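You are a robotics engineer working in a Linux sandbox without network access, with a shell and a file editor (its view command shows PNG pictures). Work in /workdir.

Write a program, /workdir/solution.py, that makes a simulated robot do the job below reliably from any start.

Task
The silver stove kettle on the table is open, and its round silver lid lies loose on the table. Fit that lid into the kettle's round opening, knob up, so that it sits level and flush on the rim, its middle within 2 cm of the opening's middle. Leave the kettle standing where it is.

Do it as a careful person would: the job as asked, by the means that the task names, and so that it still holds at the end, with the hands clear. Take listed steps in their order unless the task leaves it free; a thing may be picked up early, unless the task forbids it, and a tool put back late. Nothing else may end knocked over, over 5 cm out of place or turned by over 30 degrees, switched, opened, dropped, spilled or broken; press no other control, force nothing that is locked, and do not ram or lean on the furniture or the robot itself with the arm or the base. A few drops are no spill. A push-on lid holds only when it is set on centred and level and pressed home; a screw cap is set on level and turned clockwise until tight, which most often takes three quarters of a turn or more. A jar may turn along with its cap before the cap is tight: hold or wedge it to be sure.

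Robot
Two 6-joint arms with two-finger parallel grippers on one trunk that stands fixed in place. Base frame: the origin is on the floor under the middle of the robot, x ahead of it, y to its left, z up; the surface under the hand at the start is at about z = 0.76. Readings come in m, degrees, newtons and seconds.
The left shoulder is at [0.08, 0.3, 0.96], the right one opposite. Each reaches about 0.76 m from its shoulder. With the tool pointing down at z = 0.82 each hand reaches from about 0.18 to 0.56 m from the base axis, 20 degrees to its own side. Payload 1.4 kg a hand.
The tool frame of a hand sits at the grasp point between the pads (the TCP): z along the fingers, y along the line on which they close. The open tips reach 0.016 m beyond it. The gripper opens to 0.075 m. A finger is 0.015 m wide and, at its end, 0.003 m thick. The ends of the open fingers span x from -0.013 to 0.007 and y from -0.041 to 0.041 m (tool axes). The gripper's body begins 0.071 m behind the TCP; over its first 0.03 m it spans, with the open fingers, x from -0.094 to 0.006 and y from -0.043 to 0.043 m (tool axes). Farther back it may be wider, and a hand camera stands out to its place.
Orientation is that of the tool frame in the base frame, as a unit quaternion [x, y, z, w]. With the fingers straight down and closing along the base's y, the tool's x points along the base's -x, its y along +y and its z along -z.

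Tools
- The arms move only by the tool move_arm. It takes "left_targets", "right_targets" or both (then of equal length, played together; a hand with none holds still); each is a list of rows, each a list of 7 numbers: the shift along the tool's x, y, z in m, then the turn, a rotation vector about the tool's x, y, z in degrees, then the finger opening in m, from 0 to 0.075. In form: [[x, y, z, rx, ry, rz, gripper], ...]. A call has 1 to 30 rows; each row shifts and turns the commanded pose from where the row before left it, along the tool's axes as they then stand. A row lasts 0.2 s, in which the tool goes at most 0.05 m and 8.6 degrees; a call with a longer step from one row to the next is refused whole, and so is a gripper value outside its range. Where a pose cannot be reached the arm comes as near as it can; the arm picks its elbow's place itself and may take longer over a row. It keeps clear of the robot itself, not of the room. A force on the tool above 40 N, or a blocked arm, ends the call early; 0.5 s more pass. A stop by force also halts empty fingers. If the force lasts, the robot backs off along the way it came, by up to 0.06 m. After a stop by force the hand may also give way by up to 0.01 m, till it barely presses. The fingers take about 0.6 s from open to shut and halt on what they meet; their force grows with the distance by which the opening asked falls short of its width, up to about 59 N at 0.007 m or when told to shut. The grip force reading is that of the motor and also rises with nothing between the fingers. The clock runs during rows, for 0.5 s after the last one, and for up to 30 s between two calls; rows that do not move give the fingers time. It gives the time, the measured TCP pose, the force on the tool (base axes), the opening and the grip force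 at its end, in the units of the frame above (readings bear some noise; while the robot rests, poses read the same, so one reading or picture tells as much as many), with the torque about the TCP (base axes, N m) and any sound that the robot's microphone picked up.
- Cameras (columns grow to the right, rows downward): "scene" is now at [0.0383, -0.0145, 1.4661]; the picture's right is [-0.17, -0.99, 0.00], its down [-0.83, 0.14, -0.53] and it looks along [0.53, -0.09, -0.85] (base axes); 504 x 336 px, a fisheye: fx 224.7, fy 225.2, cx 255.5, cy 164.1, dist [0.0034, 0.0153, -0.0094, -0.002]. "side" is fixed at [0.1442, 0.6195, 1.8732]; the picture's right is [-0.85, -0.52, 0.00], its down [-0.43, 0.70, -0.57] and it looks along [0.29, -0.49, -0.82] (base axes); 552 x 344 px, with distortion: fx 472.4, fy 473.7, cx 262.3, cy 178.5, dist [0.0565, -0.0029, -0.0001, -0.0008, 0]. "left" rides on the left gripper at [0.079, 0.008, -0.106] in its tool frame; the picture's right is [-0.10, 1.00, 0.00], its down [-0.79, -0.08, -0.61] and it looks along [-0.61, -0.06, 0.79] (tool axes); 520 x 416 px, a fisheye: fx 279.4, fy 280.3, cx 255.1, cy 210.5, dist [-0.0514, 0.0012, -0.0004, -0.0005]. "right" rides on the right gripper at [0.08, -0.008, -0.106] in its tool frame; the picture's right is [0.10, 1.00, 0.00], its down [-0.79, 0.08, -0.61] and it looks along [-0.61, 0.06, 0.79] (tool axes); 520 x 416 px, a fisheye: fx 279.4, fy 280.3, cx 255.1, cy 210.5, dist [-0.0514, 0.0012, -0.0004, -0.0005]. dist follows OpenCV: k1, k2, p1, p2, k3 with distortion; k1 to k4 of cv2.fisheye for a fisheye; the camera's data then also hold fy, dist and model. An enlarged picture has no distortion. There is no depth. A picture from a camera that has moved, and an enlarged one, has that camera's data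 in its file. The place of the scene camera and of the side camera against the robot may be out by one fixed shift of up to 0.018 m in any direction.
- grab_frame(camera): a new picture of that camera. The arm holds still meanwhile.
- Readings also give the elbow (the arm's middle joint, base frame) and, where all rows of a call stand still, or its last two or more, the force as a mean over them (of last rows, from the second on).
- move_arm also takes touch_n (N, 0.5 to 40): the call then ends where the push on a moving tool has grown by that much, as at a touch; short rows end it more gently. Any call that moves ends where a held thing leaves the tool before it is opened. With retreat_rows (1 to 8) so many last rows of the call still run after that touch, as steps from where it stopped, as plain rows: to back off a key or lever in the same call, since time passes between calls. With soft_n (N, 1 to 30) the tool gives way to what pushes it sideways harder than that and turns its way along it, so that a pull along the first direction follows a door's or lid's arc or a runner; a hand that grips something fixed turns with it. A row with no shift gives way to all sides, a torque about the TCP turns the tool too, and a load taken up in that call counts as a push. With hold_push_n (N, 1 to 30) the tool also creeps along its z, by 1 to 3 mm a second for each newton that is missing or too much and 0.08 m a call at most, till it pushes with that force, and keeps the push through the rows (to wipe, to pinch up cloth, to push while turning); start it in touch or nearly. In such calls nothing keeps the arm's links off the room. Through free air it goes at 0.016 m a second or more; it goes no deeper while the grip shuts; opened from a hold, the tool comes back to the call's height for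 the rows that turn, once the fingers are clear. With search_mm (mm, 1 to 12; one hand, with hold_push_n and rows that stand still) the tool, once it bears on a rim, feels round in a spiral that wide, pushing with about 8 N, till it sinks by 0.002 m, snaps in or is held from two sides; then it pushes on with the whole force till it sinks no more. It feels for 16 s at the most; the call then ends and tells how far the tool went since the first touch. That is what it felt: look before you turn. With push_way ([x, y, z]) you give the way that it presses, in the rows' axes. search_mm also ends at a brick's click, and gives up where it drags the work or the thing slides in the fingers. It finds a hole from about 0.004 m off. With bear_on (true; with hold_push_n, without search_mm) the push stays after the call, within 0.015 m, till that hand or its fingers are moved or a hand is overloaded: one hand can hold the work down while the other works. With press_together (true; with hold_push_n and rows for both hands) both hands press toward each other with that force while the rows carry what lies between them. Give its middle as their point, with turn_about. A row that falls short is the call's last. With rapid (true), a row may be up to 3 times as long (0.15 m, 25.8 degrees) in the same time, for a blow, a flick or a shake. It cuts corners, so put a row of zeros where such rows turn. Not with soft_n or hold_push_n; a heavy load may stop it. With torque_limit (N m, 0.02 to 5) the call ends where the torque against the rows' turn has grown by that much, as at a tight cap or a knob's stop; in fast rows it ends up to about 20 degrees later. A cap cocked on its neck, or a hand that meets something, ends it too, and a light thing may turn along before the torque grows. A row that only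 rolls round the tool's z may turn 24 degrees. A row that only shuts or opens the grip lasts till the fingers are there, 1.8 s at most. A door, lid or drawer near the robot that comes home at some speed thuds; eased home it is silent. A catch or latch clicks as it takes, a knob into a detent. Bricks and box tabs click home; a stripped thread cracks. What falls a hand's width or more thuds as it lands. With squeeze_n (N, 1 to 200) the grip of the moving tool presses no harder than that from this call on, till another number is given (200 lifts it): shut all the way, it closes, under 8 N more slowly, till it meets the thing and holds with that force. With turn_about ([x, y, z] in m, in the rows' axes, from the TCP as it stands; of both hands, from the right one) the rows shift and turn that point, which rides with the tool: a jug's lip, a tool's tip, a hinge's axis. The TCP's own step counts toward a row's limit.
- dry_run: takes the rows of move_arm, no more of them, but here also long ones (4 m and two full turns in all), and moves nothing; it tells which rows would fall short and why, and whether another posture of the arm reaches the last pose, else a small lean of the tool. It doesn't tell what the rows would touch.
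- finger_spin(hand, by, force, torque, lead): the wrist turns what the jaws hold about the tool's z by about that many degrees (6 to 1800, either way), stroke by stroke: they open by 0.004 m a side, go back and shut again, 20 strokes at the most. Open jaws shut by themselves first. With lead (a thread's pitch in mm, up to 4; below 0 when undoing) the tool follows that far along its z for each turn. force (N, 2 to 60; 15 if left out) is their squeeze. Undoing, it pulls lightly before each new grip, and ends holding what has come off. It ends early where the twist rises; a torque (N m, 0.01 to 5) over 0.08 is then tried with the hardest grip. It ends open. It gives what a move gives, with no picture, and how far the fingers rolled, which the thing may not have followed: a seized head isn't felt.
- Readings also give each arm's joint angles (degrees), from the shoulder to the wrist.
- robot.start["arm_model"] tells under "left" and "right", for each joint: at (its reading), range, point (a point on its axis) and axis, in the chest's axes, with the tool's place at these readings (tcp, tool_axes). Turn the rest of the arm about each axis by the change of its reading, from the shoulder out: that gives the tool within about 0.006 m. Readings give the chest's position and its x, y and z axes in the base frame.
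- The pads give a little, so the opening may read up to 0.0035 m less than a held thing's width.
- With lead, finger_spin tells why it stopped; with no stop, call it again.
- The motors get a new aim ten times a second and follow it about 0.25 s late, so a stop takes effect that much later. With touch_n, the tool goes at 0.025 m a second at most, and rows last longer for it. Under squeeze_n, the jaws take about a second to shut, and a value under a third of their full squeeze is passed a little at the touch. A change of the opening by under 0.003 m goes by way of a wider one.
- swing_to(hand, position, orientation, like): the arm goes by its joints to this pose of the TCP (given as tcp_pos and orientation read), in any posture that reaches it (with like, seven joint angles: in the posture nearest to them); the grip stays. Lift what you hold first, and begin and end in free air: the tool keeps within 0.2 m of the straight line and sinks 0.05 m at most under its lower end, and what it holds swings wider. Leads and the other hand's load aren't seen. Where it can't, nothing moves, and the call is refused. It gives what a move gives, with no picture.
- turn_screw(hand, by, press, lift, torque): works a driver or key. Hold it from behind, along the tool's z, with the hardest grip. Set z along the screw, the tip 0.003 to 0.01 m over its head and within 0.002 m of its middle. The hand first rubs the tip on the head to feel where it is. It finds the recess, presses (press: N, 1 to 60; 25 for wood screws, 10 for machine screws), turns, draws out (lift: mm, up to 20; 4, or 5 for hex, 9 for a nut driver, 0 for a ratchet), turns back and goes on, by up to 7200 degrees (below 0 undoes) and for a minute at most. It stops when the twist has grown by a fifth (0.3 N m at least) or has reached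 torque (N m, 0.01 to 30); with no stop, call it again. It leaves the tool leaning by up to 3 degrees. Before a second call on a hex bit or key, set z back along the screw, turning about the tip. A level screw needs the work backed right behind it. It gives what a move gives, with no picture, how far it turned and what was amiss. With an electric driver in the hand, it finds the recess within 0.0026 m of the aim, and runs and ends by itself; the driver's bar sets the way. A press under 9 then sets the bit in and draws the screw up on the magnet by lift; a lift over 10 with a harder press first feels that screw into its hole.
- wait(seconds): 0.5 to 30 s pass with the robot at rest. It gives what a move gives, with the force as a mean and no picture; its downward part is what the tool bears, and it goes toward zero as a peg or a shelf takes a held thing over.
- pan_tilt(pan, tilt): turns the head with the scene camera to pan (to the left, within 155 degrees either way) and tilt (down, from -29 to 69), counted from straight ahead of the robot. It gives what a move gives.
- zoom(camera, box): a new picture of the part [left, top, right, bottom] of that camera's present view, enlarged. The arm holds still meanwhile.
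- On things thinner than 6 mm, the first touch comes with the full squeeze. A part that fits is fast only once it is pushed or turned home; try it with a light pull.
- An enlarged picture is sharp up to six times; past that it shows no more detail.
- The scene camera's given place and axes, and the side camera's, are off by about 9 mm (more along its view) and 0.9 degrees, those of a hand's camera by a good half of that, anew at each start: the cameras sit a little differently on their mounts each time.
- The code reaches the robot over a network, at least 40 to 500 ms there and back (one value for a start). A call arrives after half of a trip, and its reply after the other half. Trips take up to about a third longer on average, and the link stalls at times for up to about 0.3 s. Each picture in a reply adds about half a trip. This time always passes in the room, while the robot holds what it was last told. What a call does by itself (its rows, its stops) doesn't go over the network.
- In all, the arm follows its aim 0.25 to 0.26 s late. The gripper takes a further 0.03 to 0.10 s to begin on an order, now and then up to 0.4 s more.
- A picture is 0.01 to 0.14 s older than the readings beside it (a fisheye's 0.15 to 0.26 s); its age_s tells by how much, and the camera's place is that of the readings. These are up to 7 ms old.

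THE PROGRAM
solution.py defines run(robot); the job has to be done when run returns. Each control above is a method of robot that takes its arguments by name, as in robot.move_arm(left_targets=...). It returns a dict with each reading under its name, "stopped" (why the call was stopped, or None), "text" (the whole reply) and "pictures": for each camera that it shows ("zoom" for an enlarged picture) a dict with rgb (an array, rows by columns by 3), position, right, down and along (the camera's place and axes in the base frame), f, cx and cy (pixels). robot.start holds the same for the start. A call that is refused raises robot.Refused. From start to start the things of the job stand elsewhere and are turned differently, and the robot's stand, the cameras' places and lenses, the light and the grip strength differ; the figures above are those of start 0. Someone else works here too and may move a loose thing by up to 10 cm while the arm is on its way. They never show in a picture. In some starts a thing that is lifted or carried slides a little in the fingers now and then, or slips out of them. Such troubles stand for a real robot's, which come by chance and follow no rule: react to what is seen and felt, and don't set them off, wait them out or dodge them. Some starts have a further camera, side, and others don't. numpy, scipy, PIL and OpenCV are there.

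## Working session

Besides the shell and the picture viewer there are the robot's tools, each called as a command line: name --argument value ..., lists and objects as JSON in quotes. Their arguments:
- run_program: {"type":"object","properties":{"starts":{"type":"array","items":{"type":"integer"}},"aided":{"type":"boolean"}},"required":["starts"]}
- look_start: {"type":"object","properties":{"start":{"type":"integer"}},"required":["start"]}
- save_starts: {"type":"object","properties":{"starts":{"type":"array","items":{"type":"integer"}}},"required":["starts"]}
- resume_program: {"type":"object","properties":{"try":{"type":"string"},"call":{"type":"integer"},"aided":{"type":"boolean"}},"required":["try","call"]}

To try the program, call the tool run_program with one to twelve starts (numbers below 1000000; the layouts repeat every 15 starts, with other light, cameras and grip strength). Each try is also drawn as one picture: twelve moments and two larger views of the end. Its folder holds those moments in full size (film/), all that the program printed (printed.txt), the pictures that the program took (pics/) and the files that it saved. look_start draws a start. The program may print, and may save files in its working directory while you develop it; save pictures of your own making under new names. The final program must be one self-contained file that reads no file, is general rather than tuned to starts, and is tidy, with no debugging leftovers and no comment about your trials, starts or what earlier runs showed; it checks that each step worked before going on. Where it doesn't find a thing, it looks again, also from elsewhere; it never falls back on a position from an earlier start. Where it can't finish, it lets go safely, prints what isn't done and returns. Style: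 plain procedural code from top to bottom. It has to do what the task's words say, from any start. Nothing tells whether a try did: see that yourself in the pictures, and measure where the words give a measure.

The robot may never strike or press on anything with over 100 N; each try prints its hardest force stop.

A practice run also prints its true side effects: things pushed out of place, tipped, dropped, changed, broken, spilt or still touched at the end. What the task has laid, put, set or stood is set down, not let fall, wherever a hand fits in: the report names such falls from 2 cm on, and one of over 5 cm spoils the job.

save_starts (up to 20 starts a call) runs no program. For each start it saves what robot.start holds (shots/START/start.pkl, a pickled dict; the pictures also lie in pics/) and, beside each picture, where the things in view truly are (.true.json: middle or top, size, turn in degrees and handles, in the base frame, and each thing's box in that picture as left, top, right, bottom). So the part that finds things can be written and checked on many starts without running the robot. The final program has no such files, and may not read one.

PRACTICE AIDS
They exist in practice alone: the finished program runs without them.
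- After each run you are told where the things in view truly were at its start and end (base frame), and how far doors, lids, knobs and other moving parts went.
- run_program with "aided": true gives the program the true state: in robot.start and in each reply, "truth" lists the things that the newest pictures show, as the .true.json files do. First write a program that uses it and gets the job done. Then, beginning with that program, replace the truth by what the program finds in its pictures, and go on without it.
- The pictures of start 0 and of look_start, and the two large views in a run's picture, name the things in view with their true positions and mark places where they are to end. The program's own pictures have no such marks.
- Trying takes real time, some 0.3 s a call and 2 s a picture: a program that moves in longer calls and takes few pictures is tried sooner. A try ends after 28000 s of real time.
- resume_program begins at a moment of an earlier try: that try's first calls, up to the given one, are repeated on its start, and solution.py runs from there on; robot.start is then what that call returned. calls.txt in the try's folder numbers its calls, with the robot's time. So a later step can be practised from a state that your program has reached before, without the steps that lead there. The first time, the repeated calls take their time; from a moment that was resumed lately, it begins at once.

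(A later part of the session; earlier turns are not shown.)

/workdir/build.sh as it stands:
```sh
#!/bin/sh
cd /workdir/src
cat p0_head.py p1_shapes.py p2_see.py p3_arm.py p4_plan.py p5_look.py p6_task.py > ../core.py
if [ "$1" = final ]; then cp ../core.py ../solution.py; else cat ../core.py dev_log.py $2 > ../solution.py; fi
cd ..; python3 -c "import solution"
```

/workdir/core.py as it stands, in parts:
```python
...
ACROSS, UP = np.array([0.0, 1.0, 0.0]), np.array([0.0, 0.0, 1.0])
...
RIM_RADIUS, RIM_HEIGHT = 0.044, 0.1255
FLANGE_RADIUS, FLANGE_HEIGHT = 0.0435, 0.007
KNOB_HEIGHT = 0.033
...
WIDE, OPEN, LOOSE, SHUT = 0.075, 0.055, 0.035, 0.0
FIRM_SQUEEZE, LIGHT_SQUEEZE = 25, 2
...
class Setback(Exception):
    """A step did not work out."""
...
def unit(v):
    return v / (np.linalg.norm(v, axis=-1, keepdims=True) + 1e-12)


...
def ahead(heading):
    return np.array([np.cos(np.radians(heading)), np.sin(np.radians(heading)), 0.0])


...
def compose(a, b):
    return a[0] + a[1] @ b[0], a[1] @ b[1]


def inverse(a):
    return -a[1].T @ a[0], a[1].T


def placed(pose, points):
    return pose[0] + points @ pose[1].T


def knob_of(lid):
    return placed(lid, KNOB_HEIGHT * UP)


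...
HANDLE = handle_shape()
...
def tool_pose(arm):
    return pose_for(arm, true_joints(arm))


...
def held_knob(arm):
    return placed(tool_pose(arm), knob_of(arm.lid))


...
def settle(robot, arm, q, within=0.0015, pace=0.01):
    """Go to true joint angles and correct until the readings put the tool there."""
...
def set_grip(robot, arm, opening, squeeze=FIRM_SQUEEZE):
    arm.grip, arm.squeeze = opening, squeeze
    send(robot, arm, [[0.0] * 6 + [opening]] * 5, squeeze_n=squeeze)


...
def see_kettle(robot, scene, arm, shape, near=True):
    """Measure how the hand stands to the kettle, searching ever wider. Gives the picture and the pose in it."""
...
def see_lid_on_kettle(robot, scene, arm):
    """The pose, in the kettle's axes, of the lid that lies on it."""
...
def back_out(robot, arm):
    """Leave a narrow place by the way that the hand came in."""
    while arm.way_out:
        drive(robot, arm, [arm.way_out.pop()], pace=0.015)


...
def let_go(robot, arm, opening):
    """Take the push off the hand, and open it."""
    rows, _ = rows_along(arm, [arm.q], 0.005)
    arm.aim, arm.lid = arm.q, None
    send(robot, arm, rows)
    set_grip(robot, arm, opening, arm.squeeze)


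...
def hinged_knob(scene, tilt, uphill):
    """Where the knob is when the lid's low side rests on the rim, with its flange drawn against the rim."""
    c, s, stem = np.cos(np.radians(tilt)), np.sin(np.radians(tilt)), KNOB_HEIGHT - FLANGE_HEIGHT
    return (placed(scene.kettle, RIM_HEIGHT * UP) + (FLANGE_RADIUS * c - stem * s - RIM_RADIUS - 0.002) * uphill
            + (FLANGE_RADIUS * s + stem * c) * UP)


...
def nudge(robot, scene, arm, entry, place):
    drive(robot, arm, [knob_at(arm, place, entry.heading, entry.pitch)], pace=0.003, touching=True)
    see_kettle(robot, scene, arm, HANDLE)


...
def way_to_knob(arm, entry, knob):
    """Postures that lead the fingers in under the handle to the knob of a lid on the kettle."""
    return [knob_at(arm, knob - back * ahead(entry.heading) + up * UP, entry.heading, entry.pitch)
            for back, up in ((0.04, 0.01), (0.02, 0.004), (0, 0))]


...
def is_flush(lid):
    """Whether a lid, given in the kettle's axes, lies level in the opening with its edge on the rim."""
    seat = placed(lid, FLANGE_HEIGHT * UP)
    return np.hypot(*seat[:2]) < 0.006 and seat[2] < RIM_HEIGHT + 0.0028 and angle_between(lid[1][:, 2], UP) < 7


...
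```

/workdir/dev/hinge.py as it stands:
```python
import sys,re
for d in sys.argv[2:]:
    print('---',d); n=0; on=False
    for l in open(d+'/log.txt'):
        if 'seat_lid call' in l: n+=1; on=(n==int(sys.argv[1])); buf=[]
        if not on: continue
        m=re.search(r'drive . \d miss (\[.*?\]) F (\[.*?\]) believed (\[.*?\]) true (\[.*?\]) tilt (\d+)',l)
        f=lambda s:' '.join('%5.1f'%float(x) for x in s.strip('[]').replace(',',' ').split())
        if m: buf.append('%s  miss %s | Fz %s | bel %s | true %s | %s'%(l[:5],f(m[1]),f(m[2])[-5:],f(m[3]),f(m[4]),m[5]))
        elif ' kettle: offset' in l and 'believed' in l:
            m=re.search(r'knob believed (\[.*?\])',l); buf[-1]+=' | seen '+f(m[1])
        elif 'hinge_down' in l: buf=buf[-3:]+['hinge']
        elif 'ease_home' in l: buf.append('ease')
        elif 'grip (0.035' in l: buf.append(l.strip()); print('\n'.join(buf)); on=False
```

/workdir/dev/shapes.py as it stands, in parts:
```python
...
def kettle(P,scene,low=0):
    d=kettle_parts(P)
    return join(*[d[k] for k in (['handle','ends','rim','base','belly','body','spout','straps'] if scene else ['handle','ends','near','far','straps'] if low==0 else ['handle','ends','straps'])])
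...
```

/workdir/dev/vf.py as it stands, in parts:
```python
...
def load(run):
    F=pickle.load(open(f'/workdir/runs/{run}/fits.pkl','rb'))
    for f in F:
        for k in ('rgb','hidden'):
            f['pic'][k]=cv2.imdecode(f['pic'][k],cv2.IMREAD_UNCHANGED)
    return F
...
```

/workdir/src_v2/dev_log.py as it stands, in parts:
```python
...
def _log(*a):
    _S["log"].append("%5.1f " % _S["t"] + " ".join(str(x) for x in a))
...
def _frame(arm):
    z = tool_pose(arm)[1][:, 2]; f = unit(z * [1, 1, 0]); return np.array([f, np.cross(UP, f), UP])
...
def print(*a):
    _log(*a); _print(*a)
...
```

```bash
cd /workdir && python3 dev/hinge.py 1 runs/02[4-8]_* | cut -c1-150
```

```text
--- runs/024_start6
hinge
130.7  miss  -0.4  -0.9   1.6 | Fz  -0.2 | bel -16.2  -1.0 166.3 | true -14.4  -4.2 168.0 | 24 | seen -15.9  -3.5 166.1
133.1  miss   1.5  -2.3   1.3 | Fz  -0.5 | bel -10.9  -2.5 162.9 | true  -8.6  -3.2 165.0 | 17 | seen -11.1  -2.5 162.5
135.2  miss   1.3  -1.0   2.9 | Fz   4.2 | bel -10.2  -1.0 160.7 | true  -8.3  -2.2 164.0 | 15 | seen -10.0  -1.1 161.1
137.3  miss   0.8  -0.3   1.8 | Fz   1.6 | bel -10.4  -0.2 158.0 | true  -7.6  -0.3 161.0 | 12 | seen  -9.7   0.8 158.1
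139.7  miss   1.6   0.8   1.9 | Fz   2.7 | bel  -8.0   0.9 155.1 | true  -5.4  -0.1 158.0 | 8 | seen  -7.7   1.3 155.3
142.1  miss   1.9   0.8   3.1 | Fz  -2.3 | bel  -5.7   0.9 153.4 | true  -3.2   0.2 156.0 | 5 | seen  -5.6   0.9 152.6
145.4  grip (0.035, 2) 0.0346 0.0 (array([  0.,   0., 152.]), 0)
--- runs/025_start8
hinge
 92.5  miss   0.5  -1.0   4.4 | Fz   0.4 | bel -17.4  -1.1 170.4 | true -18.0  -0.9 172.0 | 30 | seen -17.6  -1.4 170.4
 95.6  miss   0.8  -1.0   2.3 | Fz   0.8 | bel -17.4  -1.1 166.4 | true -17.0  -0.8 169.0 | 26 | seen -16.6  -1.3 166.9
 99.0  miss  -0.3  -1.7   6.8 | Fz   0.8 | bel -12.9  -1.8 167.1 | true -13.9  -1.5 168.0 | 24 | seen -13.4  -1.9 166.8
101.8  miss   1.2  -0.4   3.6 | Fz   2.0 | bel -11.4  -0.5 161.8 | true -11.0  -0.2 164.0 | 17 | seen -11.0  -0.5 162.0
104.8  miss   2.1  -0.9   6.4 | Fz   2.3 | bel  -9.3  -1.0 159.5 | true  -8.1   0.2 162.0 | 14 | seen  -8.8  -0.4 159.4
108.2  miss   1.3  -1.8   7.7 | Fz   1.4 | bel  -9.3  -1.9 158.2 | true  -7.1   0.2 161.0 | 12 | seen  -7.8  -0.2 158.6
111.7  miss   1.7  -0.6   8.8 | Fz   2.5 | bel  -8.2  -0.6 158.4 | true  -7.1   0.3 161.0 | 12 | seen  -7.7  -0.1 158.4
115.1  miss   2.3  -0.1  10.3 | Fz   2.4 | bel  -7.5  -0.1 157.7 | true  -7.1   0.3 160.0 | 11 | seen  -7.3  -0.0 157.6
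119.4  miss   3.2  -0.8  10.1 | Fz   1.6 | bel  -6.0  -0.7 156.8 | true  -6.0  -0.6 159.0 | 9 | seen  -6.0  -0.6 156.5
122.6  miss   2.4  -0.4  10.5 | Fz   1.5 | bel  -5.9  -0.3 156.0 | true  -5.0  -0.5 159.0 | 9 | seen  -5.7  -0.1 156.1
126.5  miss   2.9  -0.3  12.1 | Fz   2.2 | bel  -5.2  -0.3 155.1 | true  -5.0  -0.5 158.0 | 8 | seen  -4.9  -0.1 155.5
130.8  miss   3.7   0.3  13.5 | Fz   2.3 | bel  -4.0   0.4 153.9 | true  -4.0  -0.4 156.0 | 6 | seen  -1.4  -0.9 156.2
135.8  grip (0.035, 2) 0.0346 0.1 (array([ -1. ,  -0.1, 152. ]), 0)
--- runs/026_start14
hinge
 82.8  miss  -0.1  -1.0   2.9 | Fz   0.2 | bel -15.8  -1.0 167.5 | true -17.7  -3.7 171.0 | 28 | seen -17.8  -4.3 168.6
 85.3  miss  -0.6  -1.7   3.2 | Fz   2.0 | bel -15.7  -1.7 165.4 | true -15.3  -0.9 168.0 | 24 | seen -15.9  -1.6 165.4
 88.2  miss   0.6  -2.0   3.3 | Fz   1.0 | bel -11.5  -1.9 162.1 | true  -9.9  -1.5 164.0 | 17 | seen -11.2  -1.9 161.9
 90.7  miss   0.9  -1.6   4.6 | Fz   1.6 | bel -10.4  -1.7 159.6 | true  -9.0  -1.4 162.0 | 15 | seen -10.1  -2.1 160.1
 93.3  miss   1.1  -1.5   6.8 | Fz   1.6 | bel -10.0  -1.5 159.9 | true  -9.2  -0.4 162.0 | 14 | seen  -9.8  -1.6 159.9
 96.2  miss   1.5  -1.5   7.9 | Fz   1.8 | bel  -9.5  -1.5 158.9 | true  -8.2  -0.1 162.0 | 13 | seen  -9.3  -1.4 159.0
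 99.5  miss   1.2  -1.4   8.6 | Fz   1.4 | bel  -9.0  -1.4 158.6 | true  -8.2  -0.1 161.0 | 13 | seen  -8.8  -1.2 158.8
102.5  miss   1.6  -0.8  10.7 | Fz   2.0 | bel  -8.5  -0.8 158.5 | true  -7.3   0.2 161.0 | 12 | seen  -8.6  -1.2 158.4
106.1  miss   2.0  -1.3  11.9 | Fz   2.0 | bel  -7.8  -1.4 157.3 | true  -7.3   0.1 160.0 | 11 | seen  -7.8  -1.1 157.4
110.0  miss   1.6  -1.8  12.2 | Fz   1.0 | bel  -7.4  -1.9 156.6 | true  -6.1  -0.6 159.0 | 9 | seen  -6.8  -1.2 156.4
113.4  miss   1.8  -1.4  12.2 | Fz   2.3 | bel  -6.5  -1.4 155.7 | true  -5.1  -0.3 158.0 | 8 | seen  -6.3  -1.1 155.7
116.8  miss   2.2  -1.5  12.0 | Fz   1.1 | bel  -5.6  -1.6 154.6 | true  -5.1  -0.3 157.0 | 7 | seen  -5.6  -1.5 154.9
120.7  miss   2.1  -1.9  11.9 | Fz   1.5 | bel  -5.1  -1.9 153.7 | true  -3.2   0.2 156.0 | 5 | seen  -4.4  -1.4 153.4
124.4  grip (0.035, 2) 0.0345 0.1 (array([ -1. ,  -0.3, 152. ]), 0)
--- runs/027_start17
hinge
159.5  miss   0.3   0.5   1.7 | Fz   0.7 | bel -16.2   0.9 166.8 | true -16.6   4.2 170.0 | 27 | seen -17.1   4.1 168.3
162.4  miss  -0.6   0.7   1.5 | Fz   1.4 | bel -15.2   1.0 165.3 | true -14.0   0.8 167.0 | 22 | seen -15.2   1.1 165.1
165.4  miss   0.1   1.1   2.0 | Fz   1.7 | bel -12.0   1.4 162.5 | true -10.9   1.4 165.0 | 18 | seen -12.1   1.2 162.6
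167.9  miss   0.6   0.6   4.0 | Fz   1.1 | bel -10.9   0.9 161.7 | true  -9.9   1.3 163.0 | 16 | seen -10.6   0.9 161.2
170.4  miss   0.7   0.6   3.9 | Fz   2.1 | bel -10.6   0.9 160.2 | true  -9.9   1.3 163.0 | 15 | seen -10.4   0.8 160.8
173.1  miss   1.5   0.1   5.5 | Fz   1.7 | bel  -9.7   0.3 159.5 | true  -8.1   0.0 162.0 | 14 | seen  -9.4   0.1 159.7
176.0  miss   0.1   2.1   6.6 | Fz   2.0 | bel -10.8   2.3 159.4 | true  -8.1   0.0 162.0 | 14 | seen  -9.2  -0.2 159.4
179.7  miss   2.6   0.3   8.0 | Fz   1.2 | bel  -8.0   0.5 158.5 | true  -6.9   0.9 161.0 | 12 | seen  -8.0   0.0 158.2
182.6  miss   1.9   0.2   8.2 | Fz   1.6 | bel  -7.8   0.4 157.5 | true  -6.9   0.9 160.0 | 11 | seen  -7.6  -0.0 157.6
185.9  miss   1.7  -0.1   8.5 | Fz   2.5 | bel  -7.5   0.1 157.1 | true  -6.0   0.8 160.0 | 10 | seen  -7.3  -0.1 157.2
189.2  miss   2.0  -0.2  10.4 | Fz   0.6 | bel  -6.9  -0.1 156.6 | true  -6.1  -0.2 159.0 | 9 | seen  -6.8  -0.6 156.4
193.3  miss   3.0   0.4   9.3 | Fz   2.2 | bel  -5.3   0.4 154.7 | true  -4.0   0.5 157.0 | 7 | seen  -5.0   0.4 154.7
196.7  miss   3.5  -1.0   8.9 | Fz   2.9 | bel  -3.6  -1.0 152.5 | true  -3.0   0.4 156.0 | 5 | seen  -3.9  -0.1 152.9
201.2  grip (0.035, 2) 0.0347 0.1 (array([ -1. ,   0.1, 152. ]), 0)
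--- runs/028_start11
hinge
 96.6  miss   0.0   4.0   3.5 | Fz  -1.6 | bel -14.6   4.1 167.4 | true -14.7   3.4 168.0 | 24 | seen -16.3   4.7 166.7
 99.7  miss  -1.0   5.1   4.9 | Fz  -1.3 | bel -13.6   5.2 167.0 | true -12.5   3.7 169.0 | 23 | seen -13.7   5.0 166.9
102.4  miss   0.3   3.1   1.5 | Fz   0.7 | bel -12.4   3.2 161.8 | true -10.1   1.7 164.0 | 17 | seen -12.4   3.1 161.8
105.3  miss   1.5   2.1   2.8 | Fz   1.4 | bel  -9.9   2.2 157.8 | true  -6.9   1.5 160.0 | 11 | seen  -9.5   2.3 157.5
108.3  miss   1.2   2.5   6.4 | Fz   2.3 | bel  -7.9   2.6 156.8 | true  -6.0   1.2 160.0 | 10 | seen  -7.8   2.6 157.2
111.6  miss   0.6   2.8   5.2 | Fz   0.0 | bel  -8.2   2.8 153.3 | true  -3.8   1.4 156.0 | 5 | seen  -8.2   1.5 152.5
115.7  grip (0.035, 2) 0.0347 0.1 (array([ -0.9,   0.3, 152. ]), 0)
```

```bash
cd /workdir && for s in 6 8 14 17; do echo == $s; grep "on kettle\|take_lid_again call\|Setback\|grip (0.035" runs/023_start$s/log.txt | cut -c1-200; done
```

```text
== 6
 56.6 Setback: the lid slipped out of the fingers
168.4  grip (0.035, 2) 0.0346 0.1 (array([  2.8,  -1.1, 157. ]), 8)
175.4  on kettle: seat [-2.4 -5.3  6. ] tilt 7.1 flush False knob seen [  2.4  -0.5 157.3] true (array([  3.,   0., 157.]), 8)
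175.4 take_lid_again call 100
245.6  grip (0.035, 2) 0.0346 0.0 (array([  3.8,  -1.4, 157. ]), 11)
252.3  on kettle: seat [-2.8 -8.1  6.3] tilt 10.7 flush False knob seen [  3.6  -0.6 157.4] true (array([  4.,   0., 157.]), 11)
252.3 take_lid_again call 154
336.2 Setback: the lid does not line up with the opening
340.1 Setback: the lid slipped out of the fingers
384.5  on kettle: seat [-0.3  0.6  0.7] tilt 0.3 flush True knob seen [ -0.5  -0.5 152.2] true (array([ -1.,   0., 152.]), 0)
== 8
190.2  grip (0.035, 2) 0.0346 0.0 (array([  3.1,  -0.7, 157. ]), 11)
197.9  on kettle: seat [ -2.7 -11.4   6. ] tilt 11.8 flush False knob seen [  0.7   6.5 157. ] true (array([  1.,   3., 157.]), 11)
197.9 take_lid_again call 103
271.3 Setback: the lid slipped out of the fingers
330.5  on kettle: seat [ 5.2 -5.1  5.7] tilt 10.6 flush False knob seen [  2.6  -1.3 156.7] true (array([  1.,  -4., 157.]), 11)
330.5 take_lid_again call 170
488.6  grip (0.035, 2) 0.0346 0.1 (array([ -1.4,  -4.3, 157. ]), 12)
496.4  on kettle: seat [ 8.2 -3.5  6.1] tilt 12.0 flush False knob seen [  2.9  -2.  157. ] true (array([  3.,  -2., 157.]), 12)
496.4 take_lid_again call 260
586.4  grip (0.035, 2) 0.0351 0.0 (array([  0.4,  -3. , 157. ]), 12)
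593.9  on kettle: seat [8.  2.3 5.6] tilt 11.0 flush False knob seen [  2.7   1.3 156.6] true (array([  4.,   0., 157.]), 11)
593.9 take_lid_again call 311
677.8  grip (0.035, 2) 0.0351 0.1 (array([ -1.2,  -5.3, 157. ]), 11)
685.2 Setback: the lid does not lie flush yet
746.5  on kettle: seat [-8.5  1.   5.9] tilt 10.3 flush False knob seen [  4.2  -0.1 157. ] true (array([  3.,  -2., 157.]), 10)
746.5 take_lid_again call 385
828.1  grip (0.035, 2) 0.0346 0.0 (array([ -0.2,   1. , 152. ]), 0)
835.6  on kettle: seat [-0.1 -0.5  0.4] tilt 0.5 flush True knob seen [ -0.3   0.2 151.9] true (array([ -1.,   0., 152.]), 0)
== 14
137.2  grip (0.035, 2) 0.0355 0.0 (array([ -1. ,  -0.3, 156. ]), 4)
144.1  on kettle: seat [ 0.5 -0.7  4.3] tilt 4.6 flush False knob seen [ -0.1  -1.3 155.7] true (array([  0.,  -1., 156.]), 4)
144.1 take_lid_again call 89
215.2  grip (0.035, 2) 0.0347 0.1 (array([  1. ,   0.3, 156. ]), 5)
222.1  on kettle: seat [-0.3 -0.2  4.4] tilt 1.5 flush False knob seen [  0.6   0.9 155.9] true (array([  0.,   1., 156.]), 5)
222.1 take_lid_again call 136
298.4  grip (0.035, 2) 0.0347 0.1 (array([  0.,   0., 152.]), 0)
305.4  on kettle: seat [-0.2  1.   0.6] tilt 0.9 flush True knob seen [  0.5  -0.8 152.1] true (array([  0.,   0., 152.]), 0)
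== 17
 50.5 Setback: the lid slipped out of the fingers
 85.0 Setback: the lid slipped out of the fingers
206.3  grip (0.035, 2) 0.0347 0.1 (array([  1. ,  -0.1, 156. ]), 5)
213.5  on kettle: seat [-0.9  3.8  5. ] tilt 6.6 flush False knob seen [  1.2   0.3 156.4] true (array([  1.,   0., 156.]), 5)
213.5 take_lid_again call 116
308.8  grip (0.035, 2) 0.0347 0.1 (array([  1.2,   1.9, 157. ]), 6)
316.2  on kettle: seat [-3.3  2.3  5.3] tilt 6.1 flush False knob seen [  0.7   1.5 156.6] true (array([  1.,   2., 157.]), 6)
316.2 take_lid_again call 178
402.9  grip (0.035, 2) 0.0347 0.0 (array([  1.4,   2.8, 157. ]), 7)
410.2  on kettle: seat [-3.9  4.   5.3] tilt 6.2 flush False knob seen [  2.1   2.3 156.7] true (array([  1.,   3., 157.]), 7)
410.2 take_lid_again call 233
488.2  grip (0.035, 2) 0.0344 0.0 (array([  1.3,   1.8, 157. ]), 6)
495.4 Setback: the lid does not lie flush yet
552.0  on kettle: seat [-4.5 -1.6  5.4] tilt 6.3 flush False knob seen [ -1.8   1.4 156.8] true (array([  1.,   2., 157.]), 6)
552.0 take_lid_again call 306
652.9  grip (0.035, 2) 0.0347 0.1 (array([  4.1,   0.4, 157. ]), 13)
660.5  on kettle: seat [-0.7  8.6  6.6] tilt 14.1 flush False knob seen [  2.1   0.3 157.3] true (array([  4.,   1., 157.]), 13)
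660.5 take_lid_again call 369
749.0  grip (0.035, 2) 0.0347 0.0 (array([  3.8,  -1.6, 157. ]), 13)
756.6  on kettle: seat [3.4 9.6 6.5] tilt 14.9 flush False knob seen [  3.4  -1.3 157.1] true (array([  4.,  -1., 157.]), 13)
756.6 take_lid_again call 427
857.2  grip (0.035, 2) 0.0355 0.0 (array([  2.6,  -2.5, 157. ]), 10)
864.6 Setback: the lid does not lie flush yet
920.7  on kettle: seat [5.4 5.8 5.8] tilt 9.1 flush False knob seen [  3.1  -2.2 156.9] true (array([  3.,  -2., 157.]), 10)
920.7 take_lid_again call 513
1004.6  grip (0.035, 2) 0.0355 0.0 (array([ -0.2,  -1. , 152. ]), 0)
1011.8  on kettle: seat [1.  0.5 0.5] tilt 0.3 flush True knob seen [  0.7  -0.7 152. ] true (array([  0.,  -1., 152.]), 0)
```

```bash
cd /workdir && cat > dev/c1.py <<'EOF'
import sys,pickle,numpy as np
sys.path.insert(0,'/workdir')
import core as C
np.set_printoptions(precision=1,suppress=True,linewidth=200)
for s in (6,8,14,17):
    S=pickle.load(open(f'/workdir/runs/023_start{s}/states.pkl','rb'))
    for k,(name,blob) in S.items():
        if name=='take_lid_again':
            scene,arm,entry,lid=pickle.loads(blob)
            F=np.array([C.ahead(entry.heading),C.ahead(entry.heading+90),C.UP])@scene.kettle[1]
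            ax=F@lid[1][:,2]
            print(s,k,arm.side,'h %.0f p %d'%(entry.heading,entry.pitch),'flange centre',1000*F@(C.placed(lid,0.007*C.UP)-C.RIM_HEIGHT*C.UP),'knob',1000*F@C.knob_of(lid),'axis lean deg',np.degrees(ax[:2]))
EOF
./build.sh; python3 dev/c1.py
```

```text
6 100 left h 21 p 7 flange centre [ 5.2 -2.7  6. ] knob [  2.   -1.4 157.3] axis lean deg [-6.4  3.2]
6 154 left h 21 p 7 flange centre [ 7.9 -3.2  6.3] knob [  3.1  -1.8 157.4] axis lean deg [-10.1   3.4]
8 103 right h 84 p 4 flange centre [11.7 -0.3  6. ] knob [  6.6  -0.1 157. ] axis lean deg [-11.6   0.9]
8 170 right h 81 p 7 flange centre [-4.5 -5.7  5.7] knob [ -0.9  -2.7 156.7] axis lean deg [8.2 6.6]
8 260 right h 81 p 7 flange centre [-2.7 -8.5  6.1] knob [ -1.6  -3.1 157. ] axis lean deg [ 3.2 11.5]
8 311 right h 81 p 7 flange centre [ 3.1 -7.7  5.6] knob [  1.7  -2.5 156.6] axis lean deg [-2.1 10.9]
8 385 right h 81 p 7 flange centre [-1.  -8.5  5.9] knob [  0.6  -4.1 157. ] axis lean deg [3.5 9.6]
14 89 right h 75 p 4 flange centre [0.6 0.6 4.3] knob [ -1.3  -0.3 155.7] axis lean deg [-4.2 -1.8]
14 136 right h 75 p 4 flange centre [ 0.2 -0.3  4.4] knob [  1.   -0.3 155.9] axis lean deg [1.5 0.1]
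17 116 right h 7 p 7 flange centre [3.9 0.9 5. ] knob [  1.2   0.2 156.4] axis lean deg [-6.2 -1.8]
17 178 right h 7 p 7 flange centre [2.3 3.3 5.2] knob [  0.9   1.4 156.6] axis lean deg [-3.6 -4.7]
17 233 right h 7 p 7 flange centre [4.  3.9 5.3] knob [  2.4   2.  156.7] axis lean deg [-4.  -4.5]
17 306 left h 8 p 7 flange centre [-1.6  4.5  5.4] knob [ -1.6   1.6 156.8] axis lean deg [ 0.2 -6.3]
17 369 left h 8 p 7 flange centre [8.6 0.7 6.6] knob [  2.1   0.  157.3] axis lean deg [-14.   -1.4]
17 427 left h 8 p 7 flange centre [ 9.6 -3.4  6.5] knob [  3.1  -1.7 157.1] axis lean deg [-14.2   3.8]
17 513 right h 9 p 7 flange centre [ 5.8 -5.4  5.8] knob [  2.7  -2.7 156.9] axis lean deg [-6.7  6.2]
```

```bash
cd /workdir && cat > src/x3.py <<'EOF'
def close_on_knob(robot, arm, lid, squeeze=FIRM_SQUEEZE):
    lid, opening = compose(inverse(tool_pose(arm)), lid), arm.grip
    set_grip(robot, arm, SHUT, squeeze)
    if not 0.017 < arm.width < 0.027:
        set_grip(robot, arm, opening)
        raise Setback("the fingers missed the knob")
    axis = unit(lid[1][:, 2] * [1, 0, 1])
    arm.lid = knob_of(lid) * [1, 0, 1] - KNOB_HEIGHT * axis, np.c_[np.cross(ACROSS, axis), ACROSS, axis]
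def resume(robot, scene, arm, entry, lid):
    set_grip(robot, arm, LOOSE + 0.007)
    arm.way_out = [entry.look]
    settle(robot, arm, entry.before, within=0.003)
    arm.way_out.append(entry.before)
    for stage, within in ((0, 0.003), (1, 0.002), (2, 0.0015), (2, 0.001)):
        see_kettle(robot, scene, arm, HANDLE)
        way = way_to_knob(arm, entry, knob_of(compose(scene.kettle, lid)))
        arm.way_out[2:] = way[:stage]
        settle(robot, arm, way[stage], within, pace=0.006)
    see_kettle(robot, scene, arm, HANDLE)
    _log("seat_lid call")
    close_on_knob(robot, arm, compose(scene.kettle, lid), LIGHT_SQUEEZE)
    uphill = scene.kettle[1] @ unit(placed(lid, -0.04 * UP) * [1, 1, 0])
    _log("hinge_down call", _frame(arm) @ uphill)
    start = held_knob(arm)
    for share in (0.5, 1, 1):
        goal = hinged_knob(scene, 6, uphill) - 0.004 * uphill
        nudge(robot, scene, arm, entry, start + share * (goal - start))
    arm.way_out = [entry.look, entry.before] + way_to_knob(arm, entry, held_knob(arm) + 0.002 * UP)[:2]
    let_go(robot, arm, LOOSE)
    back_out(robot, arm)
    print(is_flush(see_lid_on_kettle(robot, scene, arm)))
EOF
python3 dev/mkresume.py src/x3.py 023_start6:100 023_start8:103 023_start14:89 023_start17:116
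```

```text
023_start6 100 take_lid_again
023_start8 103 take_lid_again
023_start14 89 take_lid_again
023_start17 116 take_lid_again
```

resume_program --try "023_start6" --call 100 --aided true

```text
start 6: the program ran to its end; ended at 222 s after 34 calls; force stops 0; side effects: none; picture: runs/029_start6/film.png
truly, at the start (base frame, m): stove kettle lid middle [0.589, -0.074, 0.778], turned 168.0 degrees; stove kettle middle [0.503, 0.262, 0.872], turned 108.0 degrees; teapot lid middle [0.74, -0.031, 0.78], turned 90.0 degrees
truly, at the end (base frame, m): stove kettle lid middle [0.503, 0.278, 0.902], turned -135.0 degrees; stove kettle middle [0.503, 0.262, 0.872], turned 108.0 degrees
False
```

resume_program --try "023_start8" --call 103 --aided true

```text
start 8: the program ran to its end; ended at 265 s after 38 calls; force stops 0; side effects: none; picture: runs/030_start8/film.png
truly, at the start (base frame, m): stove kettle lid middle [0.415, 0.027, 0.778], turned -87.0 degrees; stove kettle middle [0.559, 0.211, 0.872], turned -173.0 degrees; teapot lid middle [0.69, -0.021, 0.78], turned 90.0 degrees
truly, at the end (base frame, m): stove kettle lid middle [0.537, 0.217, 0.897], turned -51.0 degrees; stove kettle middle [0.553, 0.217, 0.872], turned -180.0 degrees; teapot lid middle [0.69, -0.021, 0.78], turned 90.0 degrees
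True
```

resume_program --try "023_start14" --call 89 --aided true

```text
start 14: the program ran to its end; ended at 189 s after 30 calls; force stops 0; side effects: none; picture: runs/031_start14/film.png
truly, at the start (base frame, m): stove kettle lid middle [0.444, -0.003, 0.778], turned 142.0 degrees; stove kettle middle [0.605, 0.189, 0.872], turned 175.0 degrees; teapot lid middle [0.64, -0.1, 0.78], turned 90.0 degrees
truly, at the end (base frame, m): stove kettle lid middle [0.588, 0.19, 0.897], turned 178.0 degrees; stove kettle middle [0.604, 0.189, 0.872], turned 175.0 degrees; teapot lid middle [0.64, -0.1, 0.78], turned 90.0 degrees
True
```

resume_program --try "023_start17" --call 116 --aided true

```text
start 17: the program ran to its end; ended at 257 s after 26 calls; force stops 0; side effects: none; picture: runs/032_start17/film.png
truly, at the start (base frame, m): stove kettle lid middle [0.423, -0.201, 0.778], turned 3.0 degrees; stove kettle middle [0.588, 0.092, 0.872], turned -82.0 degrees; teapot lid middle [0.589, -0.24, 0.78], turned 90.0 degrees
truly, at the end (base frame, m): stove kettle lid middle [0.59, 0.075, 0.897], turned -23.0 degrees; stove kettle middle [0.588, 0.093, 0.872], turned -82.0 degrees; teapot lid middle [0.589, -0.24, 0.78], turned 90.0 degrees
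True
```

```bash
cd /workdir && for r in 029_start6 030_start8 031_start14 032_start17; do echo == $r; grep -v "fit#" runs/$r/log.txt | sed -n '/seat_lid call/,$p' | sed 's/offset \[[^]]*\]//' | cut -c1-170 | grep -v "drive . 1 miss [^b]*$"; done
```

```text
== 029_start6
201.8 seat_lid call
205.5  grip (0.0, 2) 0.0224 6.6 (array([  3.4,  -2.4, 157. ]), 8)
205.5 hinge_down call [ 0.9 -0.5  0. ]
207.2    drive l 1 miss [ 1.8 -2.   4.7] F [2.7, -0.9, -2.7] believed [ -1.1  -1.4 161.5] true [ -0.4  -0.9 161. ] tilt 13 w 0.0224
207.2  kettle:  knob believed [ -4.6   0.  158.1] true-believed [ 4.3 -1.   2.9] tilt 13 / 7
209.4    drive l 1 miss [ 3.3 -1.9  3.5] F [4.2, -2.0, -1.3] believed [ -5.1   2.4 159.4] true [ -2.2  -0.2 162. ] tilt 15 w 0.0224
209.4  kettle:  knob believed [ -6.    0.3 159.5] true-believed [ 3.8 -0.6  2.5] tilt 15 / 7
211.8    drive l 1 miss [ 2.6 -2.3  3.8] F [3.8, -2.5, -1.1] believed [ -5.8   1.9 159.7] true [ -1.9   0.7 162. ] tilt 16 w 0.0224
211.8  kettle:  knob believed [ -5.9   1.8 159.8] true-believed [ 4.  -1.1  2.2] tilt 16 / 7
211.8 let_go call 27
215.1  grip (0.035, 2) 0.0354 0.0 (array([  2.8,  -1. , 157. ]), 8)
221.8  kettle: 
221.8  on kettle: seat [-1.5 -5.5  6.1] tilt 9.7 flush False knob seen [  1.2  -0.4 157.3] true (array([  3.,   0., 157.]), 8)
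221.8 False
== 030_start8
237.9 seat_lid call
242.1  grip (0.0, 2) 0.0211 4.3 (array([  3.1,  -0.7, 157. ]), 11)
242.1 hinge_down call [ 1.  -0.1 -0. ]
244.6    drive r 1 miss [3.1 0.9 7.1] F [5.4, 4.6, -1.3] believed [  3.4   3.5 165.7] true [ -0.2   2.  162. ] tilt 15 w 0.0208
244.6  kettle:  knob believed [  2.2   4.4 163.2] true-believed [-2.4 -2.4 -1.2] tilt 15 / 13
248.2    drive r 1 miss [2.4 1.6 9.9] F [10.3, 9.0, -3.2] believed [ -6.9   2.2 165.9] true [ -9.1   0.1 164. ] tilt 16 w 0.0208
248.2  kettle:  knob believed [ -6.5   2.3 166.1] true-believed [-2.5 -2.1 -2.1] tilt 16 / 13
252.5    drive r 1 miss [3.3 1.8 7.1] F [1.4, 2.4, 1.3] believed [ -6.    2.6 163.2] true [ -9.   -0.8 163. ] tilt 15 w 0.0208
252.5  kettle:  knob believed [ -5.9   2.  165.6] true-believed [-3.  -2.8 -2.6] tilt 15 / 14
252.5 let_go call 31
257.0  grip (0.035, 2) 0.0346 0.1 (array([  0.1,  -1. , 152. ]), 0)
264.5  kettle: 
264.5  on kettle: seat [ 0.6 -0.8  0.4] tilt 0.6 flush True knob seen [ -0.5   0.7 151.9] true (array([  1.,   0., 152.]), 0)
264.5 True
== 031_start14
167.5 seat_lid call
171.2  grip (0.0, 2) 0.023 2.4 (array([ -1.2,   0.7, 156. ]), 4)
171.2 hinge_down call [0.9 0.5 0. ]
173.7    drive r 1 miss [ 0.4 -1.   0.7] F [6.0, 4.5, -2.0] believed [ -4.6  -3.7 155.7] true [ -2.4   1.4 156. ] tilt 5 w 0.023
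173.7  kettle:  knob believed [ -2.5  -1.6 154.3] true-believed [0.  3.  1.7] tilt 5 / 4
176.1    drive r 1 miss [2.5 1.6 1.2] F [6.6, 6.1, -2.0] believed [ -6.   -2.6 157.1] true [ -5.3   0.7 159. ] tilt 9 w 0.023
176.1  kettle:  knob believed [ -5.6  -2.  157. ] true-believed [0.3 2.7 2. ] tilt 9 / 4
178.6    drive r 1 miss [2.5 2.1 1.4] F [6.8, 5.1, -1.7] believed [ -5.9  -2.1 157.3] true [ -6.3   0.5 159. ] tilt 10 w 0.023
178.6  kettle:  knob believed [ -5.8  -2.2 157.4] true-believed [-0.6  2.7  1.6] tilt 10 / 4
178.6 let_go call 23
182.4  grip (0.035, 2) 0.035 0.0 (array([  0.,   0., 152.]), 0)
189.1  kettle: 
189.1  on kettle: seat [-0.1  0.3  0.5] tilt 0.5 flush True knob seen [  0.4  -0.4 152. ] true (array([  0.,   0., 152.]), 0)
189.1 True
== 032_start17
232.5 seat_lid call
236.4  grip (0.0, 2) 0.0231 1.9 (array([ -2.1,  -0.7, 155. ]), 3)
236.4 hinge_down call [1.  0.3 0. ]
238.8    drive r 1 miss [ 2.1 -1.3  3.1] F [4.6, 3.0, -1.7] believed [ -2.3  -4.2 158. ] true [ -4.4  -2.5 158. ] tilt 7 w 0.0231
238.8  kettle:  knob believed [ -5.8  -2.8 153.2] true-believed [1.4 0.3 4.8] tilt 7 / 7
241.6    drive r 1 miss [ 1.5 -0.3  0.3] F [4.3, 3.5, -1.5] believed [ -7.6  -2.7 156.2] true [ -6.3  -2.2 160. ] tilt 12 w 0.0231
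241.6  kettle:  knob believed [ -8.4  -3.2 155.8] true-believed [2.1 1.  4.2] tilt 12 / 7
244.4    drive r 1 miss [ 0.6 -0.5  0.3] F [0.0, -1.6, -1.6] believed [ -8.6  -2.9 156.2] true [ -7.3  -2.1 161. ] tilt 12 w 0.0229
244.4  kettle:  knob believed [ -8.6  -3.  156. ] true-believed [1.3 0.9 5. ] tilt 12 / 7
244.4 let_go call 19
248.7  grip (0.035, 2) 0.0349 0.0 (array([ -0.1,  -1. , 152. ]), 0)
256.1  kettle: 
256.1  on kettle: seat [ 1.  -0.1  0.4] tilt 0.2 flush True knob seen [ -0.   -0.9 151.9] true (array([  0.,  -1., 152.]), 0)
256.1 True
```

```bash
cd /workdir && python3 - <<'EOF'
s=open('src/x3.py').read()
a=s.index('    start = held_knob(arm)'); b=s.index('    arm.way_out = [entry.look, entry.before] +')
s=s[:a]+'''    stem = (KNOB_HEIGHT - FLANGE_HEIGHT) * tool_pose(arm)[1] @ arm.lid[1][:, 2]
    for off, up in ((np.hypot(*lid[0][:2]), 0.013), (0.002, 0.013), (0.002, 0.005), (-0.001, 0.005), (-0.004, 0.005), (-0.004, 0.005)):
        nudge(robot, scene, arm, entry, placed(scene.kettle, (RIM_HEIGHT + up) * UP) + off * uphill + stem)
'''+s[b:]
open('src/x3.py','w').write(s)
EOF
python3 dev/mkresume.py src/x3.py 023_start6:100 023_start8:103 023_start14:89 023_start17:116
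```

```text
023_start6 100 take_lid_again
023_start8 103 take_lid_again
023_start14 89 take_lid_again
023_start17 116 take_lid_again
```

resume_program --try "023_start6" --call 100 --aided true

```text
start 6: the program ran to its end; ended at 224 s after 35 calls; force stops 0; side effects: none; picture: runs/033_start6/film.png
truly, at the start (base frame, m): stove kettle lid middle [0.589, -0.074, 0.778], turned 168.0 degrees; stove kettle middle [0.503, 0.262, 0.872], turned 108.0 degrees; teapot lid middle [0.74, -0.031, 0.78], turned 90.0 degrees
truly, at the end (base frame, m): stove kettle lid middle [0.502, 0.276, 0.903], turned -134.0 degrees; stove kettle middle [0.503, 0.262, 0.872], turned 108.0 degrees
False
```

resume_program --try "023_start8" --call 103 --aided true

```text
start 8: the program ran to its end; ended at 246 s after 26 calls; force stops 0; side effects: none; picture: runs/034_start8/film.png
truly, at the start (base frame, m): stove kettle lid middle [0.415, 0.027, 0.778], turned -87.0 degrees; stove kettle middle [0.559, 0.211, 0.872], turned -173.0 degrees; teapot lid middle [0.69, -0.021, 0.78], turned 90.0 degrees
truly, at the end (base frame, m): stove kettle lid middle [0.539, 0.229, 0.903], turned -57.0 degrees; stove kettle middle [0.554, 0.223, 0.872], turned 177.0 degrees; teapot lid middle [0.69, -0.021, 0.78], turned 90.0 degrees
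) * UP) + off * uphill + stem)
    ~~~~~^^^^^^^^^^^^^^^^^^^^^^^^^^^^^^^^^^^^^^^^^^^^^^^^^^^^^^^^^^^^^^^^^^^^^^^^^^^^^^^^^^^^^^^^^^^^^^
  File "solution.py", line 918, in nudge
    drive(robot, arm, [knob_at(arm, place, entry.heading, entry.pitch)], pace=0.003, touching=True)
    ~~~~~^^^^^^^^^^^^^^^^^^^^^^^^^^^^^^^^^^^^^^^^^^^^^^^^^^^^^^^^^^^^^^^^^^^^^^^^^^^^^^^^^^^^^^^^^^
  File "solution.py", line 1078, in g
    r = fn(*a, **k)
  File "solution.py", line 439, in drive
    send(robot, arm, rows[i:i + 30])
    ~~~~^^^^^^^^^^^^^^^^^^^^^^^^^^^^
  File "solution.py", line 422, in send
    raise Setback("the lid slipped out of the fingers")
<run_path>.Setback: the lid slipped out of the fingers
```

resume_program --try "023_start14" --call 89 --aided true

```text
start 14: the program ran to its end; ended at 206 s after 39 calls; force stops 0; side effects: none; picture: runs/035_start14/film.png
truly, at the start (base frame, m): stove kettle lid middle [0.444, -0.003, 0.778], turned 142.0 degrees; stove kettle middle [0.605, 0.189, 0.872], turned 175.0 degrees; teapot lid middle [0.64, -0.1, 0.78], turned 90.0 degrees
truly, at the end (base frame, m): stove kettle lid middle [0.588, 0.19, 0.897], turned 176.0 degrees; stove kettle middle [0.604, 0.189, 0.872], turned 175.0 degrees; teapot lid middle [0.64, -0.1, 0.78], turned 90.0 degrees
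True
```

resume_program --try "023_start17" --call 116 --aided true

```text
start 17: the program ran to its end; ended at 273 s after 36 calls; force stops 0; side effects: none; picture: runs/036_start17/film.png
truly, at the start (base frame, m): stove kettle lid middle [0.423, -0.201, 0.778], turned 3.0 degrees; stove kettle middle [0.588, 0.092, 0.872], turned -82.0 degrees; teapot lid middle [0.589, -0.24, 0.78], turned 90.0 degrees
truly, at the end (base frame, m): stove kettle lid middle [0.59, 0.076, 0.897], turned -26.0 degrees; stove kettle middle [0.588, 0.093, 0.872], turned -82.0 degrees; teapot lid middle [0.589, -0.24, 0.78], turned 90.0 degrees
True
```

```bash
cd /workdir && cat > dev/rec.sh <<'EOF'
#!/bin/sh
for r in "$@"; do echo == $r; grep -v "fit#" $r/log.txt | sed -n '/seat_lid call/,$p' | sed 's/offset \[[^]]*\]//' | cut -c1-150 | grep -v "drive . 1 miss [^b]*$" | grep -v "kettle:  \|kettle: $\|let_go\|seat_lid"; done
EOF
chmod +x dev/rec.sh; dev/rec.sh $(ls -d runs/* | tail -4)
```

```text
== runs/033_start6
199.7  grip (0.0, 2) 0.023 1.8 (array([  1.9,  -0.7, 157. ]), 8)
199.7 hinge_down call [ 0.9 -0.5  0. ]
201.3    drive l 1 miss [-1.4  1.2 -4.4] F [0.0, -0.9, -2.3] believed [  1.6  -1.9 159.9] true [  0.9  -0.4 159. ] tilt 10 w 0.023
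203.9    drive l 1 miss [-1.8 -1.1 -6.1] F [0.0, 1.3, -3.9] believed [ -3.   -2.1 158.2] true [  0.6  -1.3 160. ] tilt 11 w 0.023
206.7    drive l 1 miss [-0.9  0.2 -1.4] F [0.3, 0.4, 1.5] believed [ -2.2  -0.7 154.9] true [  1.5  -1.6 158. ] tilt 9 w 0.023
208.9    drive l 1 miss [ 0.8 -0.9  1.2] F [3.0, 1.1, 0.1] believed [ -3.1  -0.5 157.6] true [  0.6  -1.3 159. ] tilt 11 w 0.023
211.3    drive l 1 miss [ 1.9 -2.   1.8] F [5.0, 0.5, -1.4] believed [ -4.6  -0.3 158.1] true [ -0.7  -1.9 161. ] tilt 13 w 0.023
213.6    drive l 1 miss [ 1.7 -2.1  2.9] F [5.0, 0.1, -2.1] believed [ -4.9  -0.4 159.3] true [ -1.6  -1.5 162. ] tilt 14 w 0.023
217.0  grip (0.035, 2) 0.0348 0.1 (array([  1.5,  -1.6, 157. ]), 7)
223.9  on kettle: seat [-4.2 -4.1  5.9] tilt 7.0 flush False knob seen [  2.2  -1.5 157.2] true (array([  2.,  -1., 157.]), 7)
223.9 False
== runs/034_start8
236.9  grip (0.0, 2) 0.0195 6.0 (array([  3.2,  -2.7, 157. ]), 10)
236.9 hinge_down call [ 1.  -0.1 -0. ]
240.0    drive r 1 miss [ 1.3  4.8 -3.7] F [-8.8, -6.5, -0.5] believed [  9.    3.7 160.2] true [  2.2  -2.8 159. ] tilt 9 w 0.0195
246.1 !! move_arm stopped in row 15 (right hand): the held thing left the tool; the commanded pose is now the measured one []
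246.1 ) * UP) + off * uphill + stem)
    ~~~~~^^^^^^^^^^^^^^^^^^^^^^^^^^^^^^^^^^^^^^^^^^^^^^^^^^^^^^^^^^^^^^^^^^^^^^^^^^^^^^^^^^^^^^^^^^^^^^
  File "solution.py", line 918, in nudge
    drive(robot, arm, [knob_at(arm, place, entry.heading, entry.pitch)], pace=0.003, touching=True)
    ~~~~~^^^^^^^^^^^^^^^^^^^^^^^^^^^^^^^^^^^^^^^^^^^^^^^^^^^^^^^^^^^^^^^^^^^^^^^^^^^^^^^^^^^^^^^^^^
  File "solution.py", line 1078, in g
    r = fn(*a, **k)
  File "solution.py", line 439, in drive
    send(robot, arm, rows[i:i + 30])
    ~~~~^^^^^^^^^^^^^^^^^^^^^^^^^^^^
  File "solution.py", line 422, in send
    raise Setback("the lid slipped out of the fingers")
<run_path>.Setback: the lid slipped out of the fingers

== runs/035_start14
176.8  grip (0.0, 2) 0.023 1.9 (array([ -1.7,   2.6, 156. ]), 5)
176.8 hinge_down call [0.9 0.4 0. ]
179.8    drive r 1 miss [ 0.1 -0.5 -2.3] F [5.9, 3.4, -2.3] believed [ -0.6  -0.1 162.1] true [ -1.5   1.7 160. ] tilt 6 w 0.023
182.3    drive r 1 miss [-0.1 -0.7 -4. ] F [6.7, 4.5, -1.5] believed [ -0.3  -0.1 160.4] true [ -0.8   2.9 160. ] tilt 6 w 0.023
186.2    drive r 1 miss [-0.7 -0.9 -0.9] F [-4.3, -3.9, 1.5] believed [ -0.9  -0.3 155.5] true [ -1.5   1.7 158. ] tilt 5 w 0.023
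188.7    drive r 1 miss [-0.5 -3.9 -0.6] F [3.4, 2.6, 1.6] believed [ -3.4  -4.7 155.9] true [ -1.5   1.7 157. ] tilt 6 w 0.023
192.2    drive r 1 miss [ 0.6 -0.8  2.5] F [6.9, 5.5, -1.4] believed [ -4.9  -3.  159. ] true [ -4.4   0.9 158. ] tilt 8 w 0.023
195.1    drive r 1 miss [0.5 0.1 0.2] F [-4.1, -3.2, 1.2] believed [ -5.   -2.  156.7] true [ -5.3   0.6 158. ] tilt 8 w 0.023
198.7  grip (0.035, 2) 0.035 0.1 (array([  0.,   0., 152.]), 0)
205.5  on kettle: seat [0.  0.6 0.5] tilt 0.5 flush True knob seen [  0.2  -0.5 152. ] true (array([  0.,   0., 152.]), 0)
205.5 True
== runs/036_start17
242.4  grip (0.0, 2) 0.0225 6.1 (array([ -0.1,  -1. , 152. ]), 0)
242.4 hinge_down call [1.  0.3 0. ]
244.4    drive r 1 miss [-0.8 -2.9 -5.8] F [-2.9, -4.5, 0.1] believed [  1.   -1.5 158.5] true [  0.1   1.  153. ] tilt 1 w 0.0225
247.6    drive r 1 miss [ 1.6 -3.1 -3.8] F [1.2, 0.7, -0.9] believed [  0.6  -2.5 160.5] true [ -1.    0.1 154. ] tilt 2 w 0.0225
251.4    drive r 1 miss [ 0.5 -3.8  1.5] F [-0.3, -1.0, 1.7] believed [ -0.4  -3.2 157.8] true [ -2.    0.2 154. ] tilt 2 w 0.0225
254.0    drive r 1 miss [ 0.2 -0.8 -0.6] F [2.1, 0.7, 1.1] believed [ -3.6  -1.  155.8] true [ -1.    0.1 153. ] tilt 2 w 0.0225
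257.9    drive r 1 miss [1.6 0.  3.1] F [5.2, 4.2, -0.8] believed [ -5.2  -1.  159.5] true [ -3.    0.4 156. ] tilt 5 w 0.0225
261.1    drive r 1 miss [ 1.6 -3.1  0.7] F [2.5, 2.1, -1.9] believed [ -5.2  -4.1 157.1] true [ -4.1  -0.5 157. ] tilt 6 w 0.0225
265.2  grip (0.035, 2) 0.0355 0.1 (array([  0.,   0., 152.]), 0)
272.4  on kettle: seat [ 0.5 -0.3  0.4] tilt 0.3 flush True knob seen [ -0.2  -0.3 151.9] true (array([  0.,   0., 152.]), 0)
272.4 True
```

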